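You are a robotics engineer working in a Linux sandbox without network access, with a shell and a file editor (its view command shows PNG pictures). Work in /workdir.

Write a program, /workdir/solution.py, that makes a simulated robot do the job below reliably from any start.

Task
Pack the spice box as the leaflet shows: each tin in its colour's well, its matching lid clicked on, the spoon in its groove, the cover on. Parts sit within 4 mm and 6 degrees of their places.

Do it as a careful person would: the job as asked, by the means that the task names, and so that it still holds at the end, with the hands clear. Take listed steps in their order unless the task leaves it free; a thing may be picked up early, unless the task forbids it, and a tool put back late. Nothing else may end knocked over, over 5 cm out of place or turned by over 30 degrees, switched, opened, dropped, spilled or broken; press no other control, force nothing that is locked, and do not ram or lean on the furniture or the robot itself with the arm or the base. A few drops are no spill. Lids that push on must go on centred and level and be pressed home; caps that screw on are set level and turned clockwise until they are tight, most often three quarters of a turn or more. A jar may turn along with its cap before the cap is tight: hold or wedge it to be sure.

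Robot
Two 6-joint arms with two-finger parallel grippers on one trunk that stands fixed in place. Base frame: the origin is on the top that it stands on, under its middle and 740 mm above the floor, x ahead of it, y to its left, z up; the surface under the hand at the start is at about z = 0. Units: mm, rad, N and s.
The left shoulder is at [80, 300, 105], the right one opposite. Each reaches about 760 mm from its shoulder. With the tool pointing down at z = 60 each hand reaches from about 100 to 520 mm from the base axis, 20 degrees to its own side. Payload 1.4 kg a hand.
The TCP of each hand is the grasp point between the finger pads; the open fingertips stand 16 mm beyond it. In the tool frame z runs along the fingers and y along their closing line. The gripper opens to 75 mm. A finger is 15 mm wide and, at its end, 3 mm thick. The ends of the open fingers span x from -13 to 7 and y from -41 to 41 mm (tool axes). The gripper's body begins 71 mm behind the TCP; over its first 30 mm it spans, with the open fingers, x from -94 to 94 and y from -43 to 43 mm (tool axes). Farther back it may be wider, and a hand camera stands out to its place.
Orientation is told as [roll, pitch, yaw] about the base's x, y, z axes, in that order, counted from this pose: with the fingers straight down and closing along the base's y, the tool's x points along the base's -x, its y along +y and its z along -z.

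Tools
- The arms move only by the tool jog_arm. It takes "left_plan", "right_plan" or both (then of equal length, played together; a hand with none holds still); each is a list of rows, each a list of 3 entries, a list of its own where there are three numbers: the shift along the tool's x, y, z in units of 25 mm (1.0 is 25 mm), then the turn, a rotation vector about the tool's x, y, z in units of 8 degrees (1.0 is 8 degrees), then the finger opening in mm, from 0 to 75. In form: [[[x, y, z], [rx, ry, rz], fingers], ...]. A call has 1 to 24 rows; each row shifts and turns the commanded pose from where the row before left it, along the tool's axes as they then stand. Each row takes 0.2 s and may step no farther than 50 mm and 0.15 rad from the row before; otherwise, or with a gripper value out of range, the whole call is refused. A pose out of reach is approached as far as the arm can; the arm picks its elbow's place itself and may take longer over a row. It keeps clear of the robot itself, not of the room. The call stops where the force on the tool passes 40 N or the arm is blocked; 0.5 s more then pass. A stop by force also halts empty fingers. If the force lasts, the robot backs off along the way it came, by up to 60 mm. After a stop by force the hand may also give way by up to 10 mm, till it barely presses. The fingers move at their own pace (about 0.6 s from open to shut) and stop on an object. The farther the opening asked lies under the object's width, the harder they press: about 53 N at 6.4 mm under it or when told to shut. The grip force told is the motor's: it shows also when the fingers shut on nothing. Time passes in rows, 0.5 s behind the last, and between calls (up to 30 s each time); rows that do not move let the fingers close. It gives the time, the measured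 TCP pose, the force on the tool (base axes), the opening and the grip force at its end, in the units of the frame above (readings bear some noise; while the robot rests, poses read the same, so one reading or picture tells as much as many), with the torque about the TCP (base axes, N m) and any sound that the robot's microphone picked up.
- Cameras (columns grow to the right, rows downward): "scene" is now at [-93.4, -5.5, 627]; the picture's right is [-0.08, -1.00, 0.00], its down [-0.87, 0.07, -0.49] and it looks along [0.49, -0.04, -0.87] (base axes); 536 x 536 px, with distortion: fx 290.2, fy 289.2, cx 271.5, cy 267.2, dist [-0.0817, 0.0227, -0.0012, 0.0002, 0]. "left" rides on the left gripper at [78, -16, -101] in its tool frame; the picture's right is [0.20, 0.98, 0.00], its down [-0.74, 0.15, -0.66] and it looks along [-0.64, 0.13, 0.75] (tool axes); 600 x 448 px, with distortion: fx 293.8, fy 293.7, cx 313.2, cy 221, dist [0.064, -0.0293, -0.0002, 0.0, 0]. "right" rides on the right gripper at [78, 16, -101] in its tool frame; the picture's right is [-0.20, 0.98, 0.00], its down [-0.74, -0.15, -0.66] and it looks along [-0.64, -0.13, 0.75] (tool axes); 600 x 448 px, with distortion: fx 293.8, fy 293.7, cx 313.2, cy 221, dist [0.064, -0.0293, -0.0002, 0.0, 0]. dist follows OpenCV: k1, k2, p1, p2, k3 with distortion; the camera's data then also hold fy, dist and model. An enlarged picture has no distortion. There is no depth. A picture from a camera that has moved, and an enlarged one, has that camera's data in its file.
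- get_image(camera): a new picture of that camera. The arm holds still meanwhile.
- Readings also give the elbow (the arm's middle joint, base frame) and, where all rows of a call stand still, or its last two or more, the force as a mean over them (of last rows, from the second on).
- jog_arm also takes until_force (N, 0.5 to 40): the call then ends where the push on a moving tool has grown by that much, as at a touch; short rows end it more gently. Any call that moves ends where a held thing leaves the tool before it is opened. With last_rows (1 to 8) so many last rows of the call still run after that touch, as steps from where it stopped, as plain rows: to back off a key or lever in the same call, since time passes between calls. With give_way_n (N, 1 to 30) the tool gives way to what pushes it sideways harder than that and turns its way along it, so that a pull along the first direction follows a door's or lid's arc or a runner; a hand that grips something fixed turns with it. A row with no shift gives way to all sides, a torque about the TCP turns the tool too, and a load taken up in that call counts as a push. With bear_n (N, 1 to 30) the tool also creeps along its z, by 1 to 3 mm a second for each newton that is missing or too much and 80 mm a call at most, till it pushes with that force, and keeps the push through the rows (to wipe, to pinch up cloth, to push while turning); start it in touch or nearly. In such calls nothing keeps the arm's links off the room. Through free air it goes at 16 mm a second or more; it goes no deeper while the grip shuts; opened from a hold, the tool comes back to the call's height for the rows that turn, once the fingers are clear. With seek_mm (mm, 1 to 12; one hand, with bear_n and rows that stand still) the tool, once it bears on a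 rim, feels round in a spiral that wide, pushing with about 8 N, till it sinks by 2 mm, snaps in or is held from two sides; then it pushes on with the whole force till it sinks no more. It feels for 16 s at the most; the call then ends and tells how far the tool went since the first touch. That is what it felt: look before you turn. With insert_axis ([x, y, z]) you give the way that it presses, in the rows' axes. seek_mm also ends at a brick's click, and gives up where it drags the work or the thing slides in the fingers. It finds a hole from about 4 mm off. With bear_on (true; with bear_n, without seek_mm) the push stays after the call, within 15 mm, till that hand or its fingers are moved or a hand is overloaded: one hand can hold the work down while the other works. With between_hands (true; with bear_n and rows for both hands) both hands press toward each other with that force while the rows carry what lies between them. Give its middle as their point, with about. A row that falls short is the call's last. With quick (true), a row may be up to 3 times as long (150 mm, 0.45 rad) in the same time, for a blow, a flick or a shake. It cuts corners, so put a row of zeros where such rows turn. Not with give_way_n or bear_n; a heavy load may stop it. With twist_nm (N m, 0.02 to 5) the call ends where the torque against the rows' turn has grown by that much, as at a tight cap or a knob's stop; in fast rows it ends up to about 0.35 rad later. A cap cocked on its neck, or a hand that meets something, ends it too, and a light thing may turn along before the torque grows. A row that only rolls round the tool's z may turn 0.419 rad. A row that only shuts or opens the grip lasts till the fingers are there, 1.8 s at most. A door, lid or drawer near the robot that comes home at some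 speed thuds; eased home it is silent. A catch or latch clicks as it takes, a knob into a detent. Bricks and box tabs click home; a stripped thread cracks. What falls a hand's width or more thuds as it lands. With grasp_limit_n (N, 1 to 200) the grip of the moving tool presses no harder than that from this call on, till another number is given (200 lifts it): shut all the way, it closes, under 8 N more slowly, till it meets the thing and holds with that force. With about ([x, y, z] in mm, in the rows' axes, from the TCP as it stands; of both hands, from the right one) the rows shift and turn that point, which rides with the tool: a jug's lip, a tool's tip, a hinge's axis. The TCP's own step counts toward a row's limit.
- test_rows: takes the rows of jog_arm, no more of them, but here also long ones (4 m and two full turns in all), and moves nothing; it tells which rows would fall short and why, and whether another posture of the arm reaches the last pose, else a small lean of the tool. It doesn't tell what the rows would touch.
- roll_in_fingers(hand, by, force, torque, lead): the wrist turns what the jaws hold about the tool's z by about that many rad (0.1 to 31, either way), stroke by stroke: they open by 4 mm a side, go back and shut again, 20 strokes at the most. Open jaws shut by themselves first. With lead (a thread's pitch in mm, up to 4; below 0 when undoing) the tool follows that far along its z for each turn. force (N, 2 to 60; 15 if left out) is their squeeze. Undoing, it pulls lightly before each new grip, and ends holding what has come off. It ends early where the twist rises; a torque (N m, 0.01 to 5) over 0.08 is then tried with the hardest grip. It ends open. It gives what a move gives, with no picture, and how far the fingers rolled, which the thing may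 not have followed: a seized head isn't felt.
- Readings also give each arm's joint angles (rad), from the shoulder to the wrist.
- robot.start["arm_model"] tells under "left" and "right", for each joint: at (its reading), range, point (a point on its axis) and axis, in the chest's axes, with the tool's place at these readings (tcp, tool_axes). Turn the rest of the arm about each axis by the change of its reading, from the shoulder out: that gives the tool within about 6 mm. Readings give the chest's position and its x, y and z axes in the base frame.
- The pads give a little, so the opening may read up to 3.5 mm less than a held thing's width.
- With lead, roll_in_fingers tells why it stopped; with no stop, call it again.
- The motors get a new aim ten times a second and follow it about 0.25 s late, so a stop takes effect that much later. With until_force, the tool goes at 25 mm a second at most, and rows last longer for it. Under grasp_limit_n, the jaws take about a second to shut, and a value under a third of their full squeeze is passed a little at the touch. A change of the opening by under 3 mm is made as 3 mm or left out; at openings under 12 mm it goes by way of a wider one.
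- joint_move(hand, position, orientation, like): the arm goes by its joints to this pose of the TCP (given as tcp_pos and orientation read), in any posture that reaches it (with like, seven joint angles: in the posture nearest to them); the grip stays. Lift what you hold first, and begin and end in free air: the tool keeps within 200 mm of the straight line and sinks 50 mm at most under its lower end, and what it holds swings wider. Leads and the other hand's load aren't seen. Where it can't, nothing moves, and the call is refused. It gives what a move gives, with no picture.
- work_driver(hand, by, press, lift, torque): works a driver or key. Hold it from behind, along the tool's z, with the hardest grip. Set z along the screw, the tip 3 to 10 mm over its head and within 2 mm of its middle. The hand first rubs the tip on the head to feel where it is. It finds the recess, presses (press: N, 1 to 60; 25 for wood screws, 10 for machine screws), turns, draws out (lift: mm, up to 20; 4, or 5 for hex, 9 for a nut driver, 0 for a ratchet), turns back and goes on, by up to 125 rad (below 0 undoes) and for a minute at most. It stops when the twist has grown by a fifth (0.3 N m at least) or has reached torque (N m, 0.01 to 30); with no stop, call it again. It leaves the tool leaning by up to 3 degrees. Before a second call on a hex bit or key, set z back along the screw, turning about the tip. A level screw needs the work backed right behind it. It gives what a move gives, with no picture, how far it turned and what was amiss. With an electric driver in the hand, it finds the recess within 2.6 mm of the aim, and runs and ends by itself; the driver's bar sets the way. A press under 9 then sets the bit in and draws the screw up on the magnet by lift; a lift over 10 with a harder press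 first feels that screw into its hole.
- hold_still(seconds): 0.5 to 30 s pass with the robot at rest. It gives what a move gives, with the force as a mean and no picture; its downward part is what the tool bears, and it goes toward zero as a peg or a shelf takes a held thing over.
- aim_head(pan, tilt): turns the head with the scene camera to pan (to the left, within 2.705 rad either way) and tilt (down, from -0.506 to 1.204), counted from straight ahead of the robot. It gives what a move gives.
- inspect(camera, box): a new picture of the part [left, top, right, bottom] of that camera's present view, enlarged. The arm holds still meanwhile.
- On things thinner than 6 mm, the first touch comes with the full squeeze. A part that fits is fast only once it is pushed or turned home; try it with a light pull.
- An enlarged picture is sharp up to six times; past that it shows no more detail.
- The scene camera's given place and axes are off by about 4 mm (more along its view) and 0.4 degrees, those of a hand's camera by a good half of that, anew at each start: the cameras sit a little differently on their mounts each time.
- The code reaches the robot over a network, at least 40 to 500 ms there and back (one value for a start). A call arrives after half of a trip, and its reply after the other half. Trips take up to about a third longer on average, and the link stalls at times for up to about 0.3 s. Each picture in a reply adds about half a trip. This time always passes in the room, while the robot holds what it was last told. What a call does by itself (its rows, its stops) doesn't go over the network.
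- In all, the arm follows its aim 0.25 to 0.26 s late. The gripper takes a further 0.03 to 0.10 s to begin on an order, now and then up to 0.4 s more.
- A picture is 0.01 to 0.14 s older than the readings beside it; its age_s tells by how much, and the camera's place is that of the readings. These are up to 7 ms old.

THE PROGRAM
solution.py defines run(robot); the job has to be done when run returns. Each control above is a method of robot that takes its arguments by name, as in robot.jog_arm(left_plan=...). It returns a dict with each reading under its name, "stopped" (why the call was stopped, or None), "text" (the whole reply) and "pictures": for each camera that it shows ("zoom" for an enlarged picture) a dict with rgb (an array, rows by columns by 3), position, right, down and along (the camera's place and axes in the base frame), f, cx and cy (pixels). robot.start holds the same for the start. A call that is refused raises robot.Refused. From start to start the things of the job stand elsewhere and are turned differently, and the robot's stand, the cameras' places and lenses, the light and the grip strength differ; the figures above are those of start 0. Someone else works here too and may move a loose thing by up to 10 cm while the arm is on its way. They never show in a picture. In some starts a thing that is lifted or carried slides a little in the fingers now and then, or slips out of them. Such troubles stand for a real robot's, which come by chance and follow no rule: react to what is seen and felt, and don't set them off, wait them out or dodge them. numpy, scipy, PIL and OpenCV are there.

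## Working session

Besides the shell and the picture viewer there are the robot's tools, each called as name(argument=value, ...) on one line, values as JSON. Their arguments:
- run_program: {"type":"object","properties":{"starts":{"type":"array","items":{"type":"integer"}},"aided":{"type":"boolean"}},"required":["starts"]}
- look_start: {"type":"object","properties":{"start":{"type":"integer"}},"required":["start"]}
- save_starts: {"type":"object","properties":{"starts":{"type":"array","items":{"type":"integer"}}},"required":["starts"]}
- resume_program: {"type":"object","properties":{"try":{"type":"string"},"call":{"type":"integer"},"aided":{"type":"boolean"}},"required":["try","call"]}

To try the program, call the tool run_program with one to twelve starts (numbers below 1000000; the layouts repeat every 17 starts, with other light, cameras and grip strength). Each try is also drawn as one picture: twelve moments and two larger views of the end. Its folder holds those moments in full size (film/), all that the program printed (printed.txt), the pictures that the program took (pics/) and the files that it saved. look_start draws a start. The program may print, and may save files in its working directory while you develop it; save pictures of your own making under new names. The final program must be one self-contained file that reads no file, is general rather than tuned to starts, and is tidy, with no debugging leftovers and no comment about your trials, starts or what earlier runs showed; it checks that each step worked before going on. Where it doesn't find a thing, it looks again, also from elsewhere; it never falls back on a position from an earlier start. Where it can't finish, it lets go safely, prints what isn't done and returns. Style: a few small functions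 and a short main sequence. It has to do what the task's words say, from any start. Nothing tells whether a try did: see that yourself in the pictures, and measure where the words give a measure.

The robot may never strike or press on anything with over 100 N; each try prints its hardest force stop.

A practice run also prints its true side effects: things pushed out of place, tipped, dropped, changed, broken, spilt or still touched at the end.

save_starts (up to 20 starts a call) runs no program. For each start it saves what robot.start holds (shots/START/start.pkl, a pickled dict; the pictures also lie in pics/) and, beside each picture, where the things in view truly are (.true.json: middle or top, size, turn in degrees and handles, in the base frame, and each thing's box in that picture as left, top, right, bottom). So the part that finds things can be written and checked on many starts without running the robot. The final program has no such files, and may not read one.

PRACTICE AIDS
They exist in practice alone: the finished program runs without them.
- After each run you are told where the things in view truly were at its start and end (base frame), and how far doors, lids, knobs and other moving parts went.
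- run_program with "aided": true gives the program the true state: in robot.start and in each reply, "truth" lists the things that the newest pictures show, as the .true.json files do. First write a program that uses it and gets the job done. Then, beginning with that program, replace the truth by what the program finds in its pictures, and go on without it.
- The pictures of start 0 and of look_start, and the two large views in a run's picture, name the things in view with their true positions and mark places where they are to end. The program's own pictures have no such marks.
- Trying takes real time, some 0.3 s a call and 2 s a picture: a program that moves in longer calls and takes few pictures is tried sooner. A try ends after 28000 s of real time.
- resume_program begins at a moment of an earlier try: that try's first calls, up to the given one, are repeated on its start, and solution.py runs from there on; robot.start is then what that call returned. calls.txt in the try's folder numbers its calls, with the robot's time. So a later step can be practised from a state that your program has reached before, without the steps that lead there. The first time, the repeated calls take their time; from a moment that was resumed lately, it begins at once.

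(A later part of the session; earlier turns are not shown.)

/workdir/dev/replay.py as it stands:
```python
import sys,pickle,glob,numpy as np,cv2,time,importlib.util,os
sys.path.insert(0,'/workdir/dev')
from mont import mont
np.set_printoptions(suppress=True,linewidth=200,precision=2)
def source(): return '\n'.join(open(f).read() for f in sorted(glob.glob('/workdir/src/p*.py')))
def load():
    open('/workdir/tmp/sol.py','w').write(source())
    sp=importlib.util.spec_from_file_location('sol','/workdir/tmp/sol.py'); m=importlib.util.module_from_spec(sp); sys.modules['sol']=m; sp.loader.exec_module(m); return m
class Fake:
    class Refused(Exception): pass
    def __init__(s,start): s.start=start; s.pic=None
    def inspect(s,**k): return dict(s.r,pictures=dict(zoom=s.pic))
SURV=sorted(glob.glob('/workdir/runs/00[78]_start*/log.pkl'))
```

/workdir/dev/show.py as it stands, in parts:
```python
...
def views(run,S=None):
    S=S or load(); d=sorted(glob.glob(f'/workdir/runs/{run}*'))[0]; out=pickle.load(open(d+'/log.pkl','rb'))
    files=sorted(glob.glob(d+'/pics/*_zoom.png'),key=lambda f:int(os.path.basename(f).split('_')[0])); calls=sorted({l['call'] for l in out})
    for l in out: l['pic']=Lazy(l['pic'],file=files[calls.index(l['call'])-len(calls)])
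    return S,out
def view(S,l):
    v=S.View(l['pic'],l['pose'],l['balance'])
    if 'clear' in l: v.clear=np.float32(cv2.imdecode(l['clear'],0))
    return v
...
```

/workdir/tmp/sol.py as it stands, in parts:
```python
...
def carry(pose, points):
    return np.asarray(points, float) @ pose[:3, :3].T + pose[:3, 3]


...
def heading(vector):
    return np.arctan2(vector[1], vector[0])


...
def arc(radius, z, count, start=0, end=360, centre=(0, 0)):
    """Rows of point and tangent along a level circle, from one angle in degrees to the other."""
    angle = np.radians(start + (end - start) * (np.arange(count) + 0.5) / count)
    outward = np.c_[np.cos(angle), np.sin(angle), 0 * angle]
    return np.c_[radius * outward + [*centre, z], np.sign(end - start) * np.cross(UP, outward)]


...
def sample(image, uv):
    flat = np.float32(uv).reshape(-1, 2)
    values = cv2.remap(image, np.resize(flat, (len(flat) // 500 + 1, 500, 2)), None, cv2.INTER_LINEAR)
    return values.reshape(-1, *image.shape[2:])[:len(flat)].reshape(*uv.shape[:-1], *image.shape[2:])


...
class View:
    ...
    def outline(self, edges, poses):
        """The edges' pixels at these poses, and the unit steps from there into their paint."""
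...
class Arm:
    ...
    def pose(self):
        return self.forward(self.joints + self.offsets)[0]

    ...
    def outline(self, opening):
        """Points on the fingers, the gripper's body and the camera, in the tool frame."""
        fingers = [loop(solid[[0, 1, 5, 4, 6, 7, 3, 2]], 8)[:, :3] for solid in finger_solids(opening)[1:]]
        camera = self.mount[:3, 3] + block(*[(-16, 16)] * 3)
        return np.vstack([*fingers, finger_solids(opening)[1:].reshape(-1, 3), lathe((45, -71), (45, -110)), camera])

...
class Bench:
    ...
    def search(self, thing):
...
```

View /workdir/tmp/a.png

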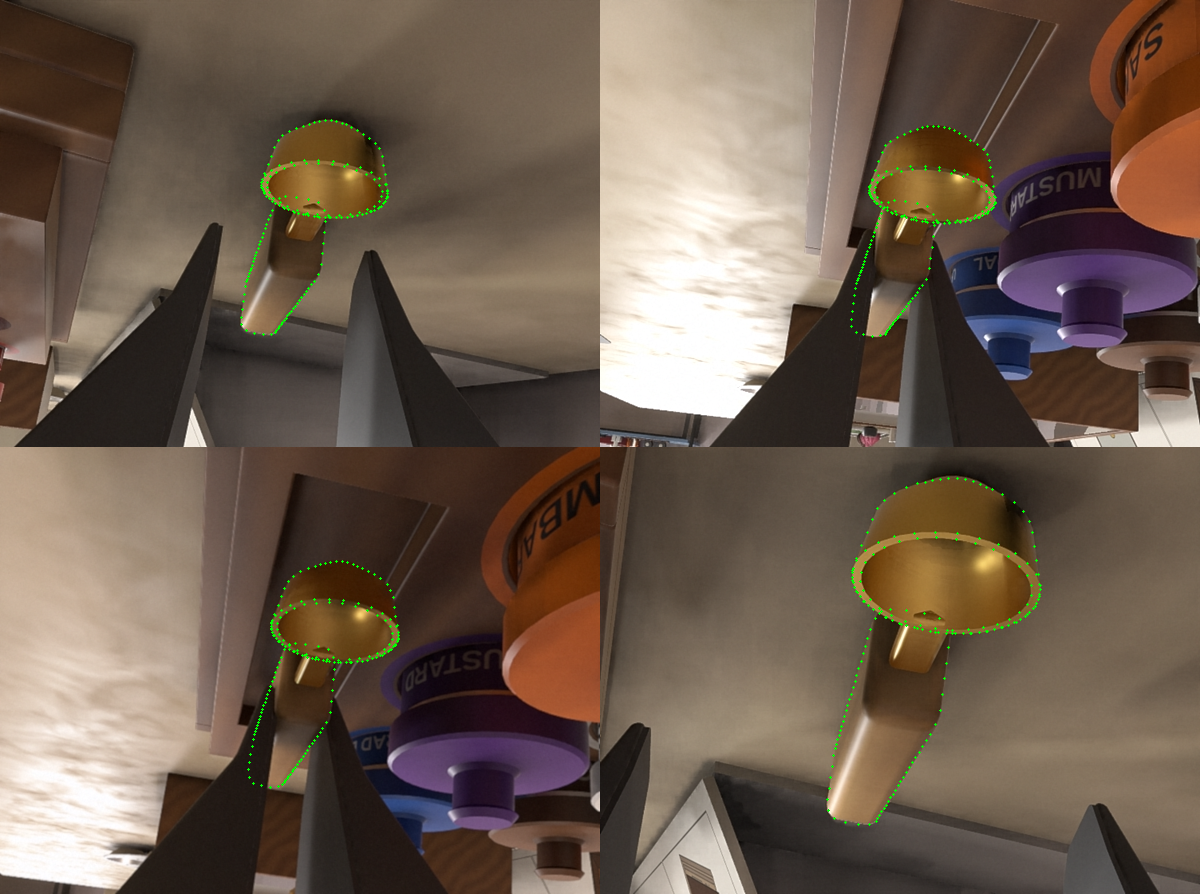

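```bash
cd /workdir && for r in 017_start20 017_start31; do grep -v test_rows runs/$r/out.txt | sed -n '/advance cover/,$p' | grep -E "fit|let_go|pick|set_down|seat" | tr -s ' ' | cut -c1-150; done; python dev/show.py 017_start31 207 211 216 218 220 221
```

```text
 804.9 #579 pick right cover [ 390.6 -236.8 74.1] yaw 13 lean 19 roll 0
 807.5 #581 fit look_at cover v198 0.95/131 sc0.43 d [-1. 4.7 -0.6] [ 0.1 -0.1 0.3] at [ 392. -231.2 -2.8]
 809.4 #582 move r pick [ 389.6 -232.3 98.5] err [-0.4 0.9 0.1] [ 0.3 -0.3 0. ] F [0.6, -0.8, 0.6] w 49.70
 809.4 #583 fit look_at cover v199 0.93/127 sc0.41 d [ 0.5 -0.2 -0.2] [-0.1 0. -0. ] at [ 392.6 -231.4 -3. ]
 811.1 #584 move r pick [ 390.1 -232.4 73.3] err [ 0.2 -0.6 0.2] [ 0.1 -0.2 -0.2] F [0.4, 0.7, 1.5] w 49.70
 811.1 #585 fit look_at cover v200 0.95/115 sc0.34 d [ 0.2 -1.5 0.2] [-0. -0.1 -0.1] at [ 392.7 -232.9 -2.8]
 814.2 #587 move r pick [ 390.2 -232.5 98.5] err [-8.2 -1.7 -9.2] [-0.4 2.4 -0. ] F [-1.0, 0.3, -4.5] w 25.10
 814.2 #588 fit look_at_load cover v201 0.97/103 sc0.33 d [ 0.6 -0.5 0.1] [ 0. -0.3 -0.1] at [ 382. -234.3 13. ]
 814.2 #588 set_down cover [ 260. -160. -2.3]
 817.4 #591 fit look_at_load cover v202 0.94/99 sc0.31 d [-0.4 0.5 0.4] [ 0.1 -0. 0.1] at [ 252.9 -161.3 38. ]
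 819.2 #592 move r set_down [ 255.4 -160. 86. ] err [-6.1 -3.7 -4.5] [-0.7 1.6 0.1] F [0.0, -0.5, -4.0] w 25.10
 821.0 #593 move r set_down [ 255.4 -160. 66. ] err [-7.6 -2.8 10.8] [-0.8 1.5 0.2] F [-5.2, -1.3, 12.7] w 25.10
 821.0 #593 let_go yaw 12 lean 18 roll -0 in box [-146.7 -268.1 -15.2] F [-5.2, -1.3, 12.7]
 822.1 #594 move r let_go [ 247.8 -162.8 76.8] err [-0.3 -0.3 0.5] [ 0. -0. 0.] F [0.1, 1.8, 0.5] w 25.10
 825.1 #596 move r let_go [ 247.4 -162.9 122.3] err [3.6 2.1 4.2] [ 0.7 -1. -0. ] F [0.6, -0.5, -0.9] w 37.00
 827.6 #598 pick left cover [ 258.3 -155.9 73.9] yaw -68 lean 20 roll 0
 833.0 #600 fit look_at cover v203 0.95/127 sc0.23 d [-9.4 -7.4 4.4] [-0.7 0.8 0.5] at [ 250.6 -167.4 2.1]
 834.8 #601 move l pick [ 249.8 -162.5 103.3] err [-0.2 0. -1.5] [ 0.1 0.1 -0.1] F [1.4, -2.4, 0.4] w 50.00
 834.8 #602 fit look_at cover v204 0.93/119 sc0.20 d [0.2 0.1 0.7] [-0.2 -0.1 0.1] at [ 250.8 -167.3 2.8]
 836.6 #603 move l pick [ 250. -162.2 79.1] err [ 0. -0.1 2. ] [-0.1 0. 0.1] F [0.6, -2.6, 0.0] w 50.00
 836.6 #604 fit look_at cover v205 0.87/102 sc0.14 d [ 1. 1. -0.1] [ 0.1 -0. 0.1] at [ 251.9 -166.3 2.8]
 839.6 #606 move l pick [ 250.3 -162.1 104.7] err [ -2.8 6.3 -14.4] [ 2.6 1. -0.2] F [-1.2, 3.9, -5.2] w 24.80
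 839.6 #607 fit look_at_load cover v206 0.71/75 sc0.11 d [ 2.4 -5. -3.1] [-1.1 -0.3 -0.2] at [ 250.3 -161.6 10.8]
 839.6 #607 seat cover
 844.0 #610 fit look_at_load cover v207 0.77/82 sc0.05 d [ 0.8 -0.1 -0.1] [ 0.1 -0.1 -0.1] at [382.4 116.1 49.1]
 844.0 #610 fit seat box v207 0.86/148 sc0.05 d [ 1.5 -0.4 0.5] [-0.3 0.9 0.2] at [388.9 108.8 -1. ]
 845.8 #611 move l seat [387.1 117.4 121.8] err [-2.2 1.8 -2.1] [0.5 0.6 0.2] F [-0.4, 0.0, -4.3] w 24.80
 845.8 #612 fit look_at_load cover v208 0.76/80 sc0.05 d [0.3 1.1 0.2] [0.1 0. 0.1] at [386.5 112.6 40. ]
 845.8 #612 fit seat box v208 0.89/134 sc0.02 d [-0.1 0.1 -0.8] [-0.4 0.8 0.1] at [388.8 108.9 -1.8]
 847.6 #613 move l seat [386.7 116.8 111.6] err [-2.1 0.1 -1. ] [ 0.4 0.6 -0.2] F [1.7, -0.4, -3.1] w 24.80
 847.6 #614 fit look_at_load cover v209 0.84/79 sc0.07 d [-2.2 4. 1.9] [-0.3 0.8 0.3] at [383.8 113.6 32.9]
 847.6 #614 fit seat box v209 0.89/134 sc0.05 d [-0. -0.6 0.2] [-0.3 0.7 -0.1] at [388.8 108.3 -1.7]
 849.5 #615 move l seat [388.3 112.3 108.3] err [-0.6 0.9 0.1] [0.2 0.2 0. ] F [0.5, 0.0, -4.1] w 24.80
 849.5 #616 fit look_at_load cover v210 0.86/83 sc0.05 d [ 0.2 0.8 -0.4] [ 0.5 -0.4 -0.6] at [388.3 110.2 31. ]
 849.5 #616 fit seat box v210 0.90/122 sc0.05 d [-0.6 -1.1 -0.2] [-0.4 0.7 -0.2] at [388.1 107.1 -1.8]
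 851.3 #617 move l seat [388.5 111.3 108.4] err [ 2.2 0.8 -1.1] [ 0.2 -0.3 0.3] F [0.7, 0.0, -4.3] w 24.80
 853.3 #618 let_go yaw -67 lean 19 roll -0 in box [-0.5 0.4 -0.1] F [-1.1, 1.4, 6.9]
 854.4 #619 move l let_go [388.1 111.3 90.3] err [0.3 1.2 0.4] [ 0.1 -0. 0.1] F [-0.6, 0.4, 0.4] w 24.80
 857.5 #621 move l let_go [388.6 112.6 135.7] err [ 1.9 -0.5 5.4] [-0.7 -1.1 -0.1] F [-1.7, 0.9, -0.4] w 37.00
 857.5 #622 fit confirm cover v211 0.97/130 sc0.27 d [1. 0.5 0.1] [-0.3 0.2 0.7] at [388.9 108.2 13.2]
 724.9 #616 pick right cover [ 381.7 -254.1 72. ] yaw 10 lean 19 roll 0
 727.0 #618 fit look_at cover v207 0.97/135 sc0.45 d [-0.4 7.3 -1.4] [ 0.3 -0.3 0.4] at [ 384.2 -246.3 -5.7]
 728.5 #619 move r pick [ 381. -247.2 95.6] err [-0. -0.3 -0.1] [-0.1 0.1 0.2] F [1.1, -0.2, 0.7] w 50.30
 728.5 #620 fit look_at cover v208 0.93/127 sc0.42 d [ 0.1 -0.9 0.3] [-0.1 -0.1 -0. ] at [ 384.3 -247.2 -5.4]
 729.9 #621 move r pick [ 381. -248. 70.9] err [ 1.2 -0.7 0.6] [ 0. -0.1 -0.1] F [0.3, 0.2, 0.9] w 50.30
 729.9 #622 fit look_at cover v209 0.96/117 sc0.35 d [-0.3 -1. -0. ] [ 0. -0. -0.2] at [ 384. -248.2 -5.4]
 732.6 #624 move r pick [ 382.2 -249.1 96.6] err [-7.1 -0.3 -8.7] [-0.5 2.5 0.1] F [-1.1, 0.0, -4.7] w 25.20
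 732.6 #625 fit look_at_load cover v210 0.95/100 sc0.35 d [-0.5 0.2 0.2] [ 0.3 -0.7 -0.1] at [ 374.3 -249.3 11.7]
 732.6 #625 set_down cover [ 260. -160. -5.2]
 735.2 #628 fit look_at_load cover v211 0.88/95 sc0.31 d [-0.1 0.3 0.1] [ 0.1 -0.1 0.1] at [ 251.3 -163.4 32.5]
 736.6 #629 move r set_down [ 257.5 -160.7 83.8] err [-6.4 -4.2 -4.6] [-0.8 1.5 0.1] F [0.6, 0.3, -3.6] w 25.20
 738.3 #630 move r set_down [ 257.5 -160.7 63.8] err [-7.5 -4.3 8.2] [-0.7 1.2 0.2] F [-4.3, -1.1, 11.9] w 25.20
 738.3 #630 let_go yaw 12 lean 18 roll -1 in box [-151.5 -252. -18.5] F [-4.3, -1.1, 11.9]
 739.4 #631 move r let_go [ 250. -165. 72.] err [-0.1 -0.6 0.4] [-0. 0.1 -0. ] F [0.2, 2.4, 0.1] w 25.20
 742.6 #633 move r let_go [ 249.6 -165.3 117.3] err [4.1 2.3 3.4] [ 0.8 -1.2 0.1] F [-0.4, -0.5, -0.9] w 37.00
 744.9 #635 pick left cover [ 258.3 -155.9 71. ] yaw -68 lean 20 roll 0
 749.9 #637 fit look_at cover v212 0.96/126 sc0.25 d [-11.5 -5.9 4. ] [-0.6 0.8 0. ] at [ 248.5 -165.9 -1.2]
 751.4 #638 move l pick [ 247.7 -161.1 100. ] err [ 0.4 -0.2 -5.6] [0.6 0.1 0.1] F [0.3, -0.3, -0.6] w 49.60
 751.4 #639 fit look_at cover v213 0.96/117 sc0.20 d [0. 0.2 0.8] [-0.1 -0. 0.2] at [ 248.5 -165.7 -0.4]
 752.8 #640 move l pick [ 247.7 -160.7 75.8] err [ 0.7 -1.1 1.1] [ 0. 0.1 -0. ] F [1.0, -2.7, 0.8] w 49.60
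 752.8 #641 fit look_at cover v214 0.88/102 sc0.15 d [-0.2 0.4 -0.3] [-0. 0.1 -0.1] at [ 248.3 -165.3 -0.7]
 755.4 #643 move l pick [ 248.9 -161.9 101.7] err [ -2.8 5.5 -11.3] [ 2.2 0.8 -0.1] F [-0.5, 1.0, -4.1] w 24.80
 755.4 #644 fit look_at_load cover v215 0.88/79 sc0.10 d [-0.7 0.2 -1.3] [-0.8 0.2 -0.9] at [ 245.8 -157.4 12.8]
 755.4 #644 seat cover
 759.2 #647 fit look_at_load cover v216 0.88/80 sc0.04 d [0.3 0.4 0.4] [ 0.1 -0.1 -0.1] at [387. 97.2 47.6]
 759.2 #647 fit seat box v216 0.83/131 sc0.11 d [ 1.9 -1.1 -0.5] [-0.2 0.7 0.3] at [395.4 90.8 -3.7]
 760.7 #648 move l seat [395.5 94.4 117.3] err [-5.6 1.7 -4.5] [0.9 1.3 0. ] F [-0.4, 0.5, -4.8] w 24.80
 760.7 #649 fit look_at_load cover v217 0.87/81 sc0.01 d [ 0.1 -0. 0.7] [-0.7 0.2 1. ] at [388.3 93.7 35.4]
 760.7 #649 fit seat box v217 0.85/120 sc0.01 d [-0.1 0.5 -0.8] [-0.2 0.6 0.1] at [395.3 91.3 -4.5]
 762.1 #650 move l seat [394.9 94.1 107. ] err [-2. 0.3 -2.7] [ 0.3 0.4 -0.2] F [-0.2, 1.3, -3.1] w 24.80
 762.1 #651 fit look_at_load cover v218 0.90/83 sc0.03 d [-0.2 -0. 0.1] [ 0.1 -0. 0.3] at [392.8 92. 26.9]
 762.1 #651 fit seat box v218 0.81/101 sc0.03 d [-0.7 -1.5 -0.1] [-0.3 0.6 -0.3] at [394.5 89.8 -4.6]
 763.5 #652 move l seat [394.2 92.8 106. ] err [ 0.1 0.6 -1. ] [ 0.3 0.1 -0.2] F [1.5, -0.4, -3.9] w 24.80
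 763.5 #653 fit look_at_load cover v219 0.92/85 sc0.02 d [ 0.2 0.7 -0.1] [ 0.5 -0.5 -0.8] at [394.9 91.6 27.2]
 763.5 #653 fit seat box v219 0.86/110 sc0.04 d [ 0.4 -0.3 0.6] [-0.4 0.7 -0.1] at [394.9 89.5 -4. ]
 765.0 #654 move l seat [395.3 93.1 107. ] err [-4.1 1.3 -2.9] [ 0.6 0.8 -0. ] F [-0.2, -0.5, -4.0] w 24.80
 766.9 #655 let_go yaw -67 lean 19 roll -0 in box [-0.2 1.3 -0.7] F [-0.1, 1.1, 4.1]
 767.8 #656 move l let_go [395.3 93.9 88.3] err [-0.3 0.2 0.7] [ 0. -0.1 0. ] F [0.0, -0.4, -1.0] w 24.80
 770.6 #658 move l let_go [395.4 93.9 133.9] err [ 3. -1.6 5.6] [-0.7 -1.5 -0.1] F [-0.8, 0.7, -1.4] w 37.00
 770.6 #659 fit confirm cover v220 0.94/122 sc0.32 d [ 0.5 -0.4 1. ] [-0.2 0.1 0.6] at [395.3 90.5 11.3]Traceback (most recent call last):
  File "/workdir/dev/show.py", line 27, in <module>
    im=overlay(S,L[i]); cv2.putText(im,f"{i} t{L[i]['t']:.0f}",(4,20),0,.7,(255,255,255),2); ims.append(im)
                 ~^^^
IndexError: list index out of range
```

View /workdir/tmp/a.png

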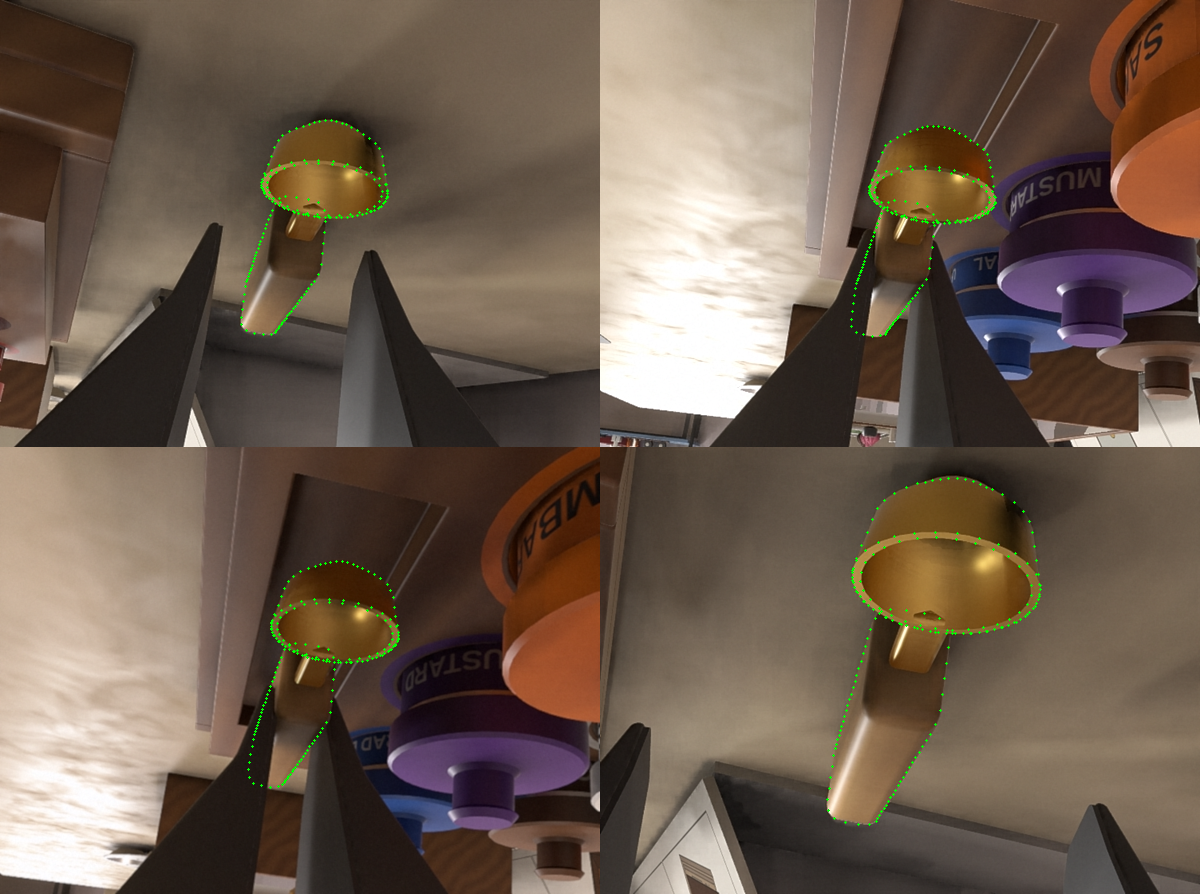

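```bash
cd /workdir && python dev/show.py 017_start20 200 205 206 209
```

```text
(no output)
```

View /workdir/tmp/a.png

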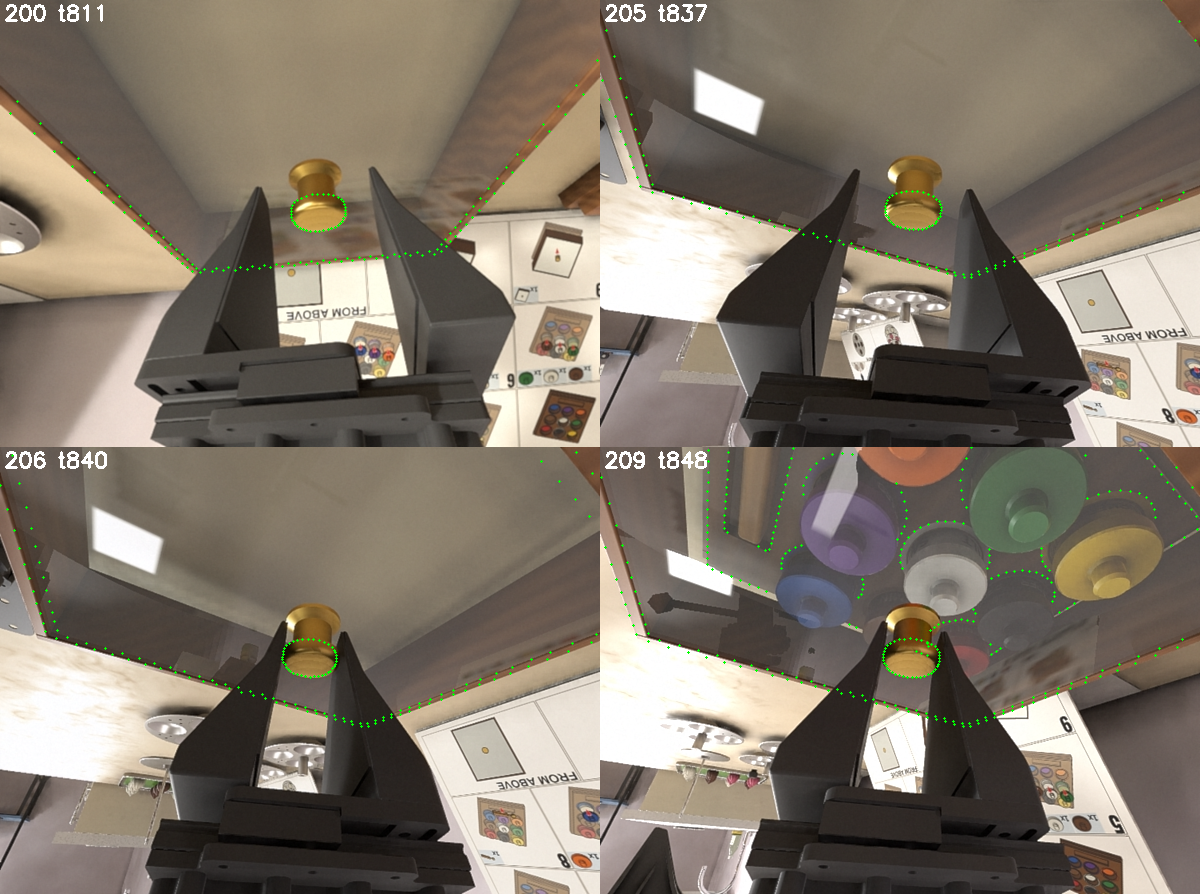

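```bash
cd /workdir && cat > tmp/fl.py <<'E'
import sys; sys.path.insert(0,'/workdir/dev')
from show import *
S,L=views('017_start20'); S,L2=views('017_start31',S); D=[]
for l in [L[i] for i in (198,199,200,201,203,204,205,211)]+[L2[i] for i in (207,208,209,210,212,213,214,220)]:
    f=[f for f in l['fits'] if f['name']=='cover'][0]; D.append((view(S,l),f['pose']))
R=np.arange(10,15.1,.25); Z=np.arange(52,62,.5); M=np.zeros((len(R),len(Z)))
for v,P in D:
    a=np.degrees(S.heading(S.carry(S.inv(P),v.pose[:3,3])))
    for i,r in enumerate(R):
        for j,z in enumerate(Z):
            uv,inw=v.outline(S.arc(r,z,24,a-100,a+100),P); M[i,j]+=np.linalg.norm(S.sample(v.tone,uv+inw*.7)-S.sample(v.tone,uv-inw*.7),axis=1).mean()
for k in np.argsort(-M.ravel())[:6]: print(R[k//len(Z)],Z[k%len(Z)],M.ravel()[k].round(2))
# weights of the loads
for run in ('017_start20','017_start31','017_start17'):
    m=pickle.load(open(f'/workdir/runs/{run}/moves.pkl','rb')); print(len(m[0]))
E
python tmp/fl.py; grep -h -E "move . (travel|seat)" runs/017*/out.txt | python -c "
import sys,re,numpy as np,collections
d=collections.defaultdict(list)
for l in sys.stdin:
    F=eval(re.search(r'F (\[.*?\])',l).group(1)); w=float(l.split()[-1]); d[int(round(w/3)*3)].append(F[2])
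for w in sorted(d): print(w,len(d[w]),np.mean(d[w]).round(2))"
```

```text
12.75 55.0 6.43
13.0 55.5 6.32
13.25 55.5 6.3
13.0 55.0 6.3
12.5 54.5 6.24
12.75 54.5 6.0
9
9
9
12 8 0.15
15 99 0.12
24 14 -3.44
27 3 -1.07
33 2 -0.95
36 4 -0.28
39 29 -0.01
42 84 -0.16
51 4 -0.25
54 16 -0.33
63 28 0.51
66 1 0.2
75 63 -0.12
```

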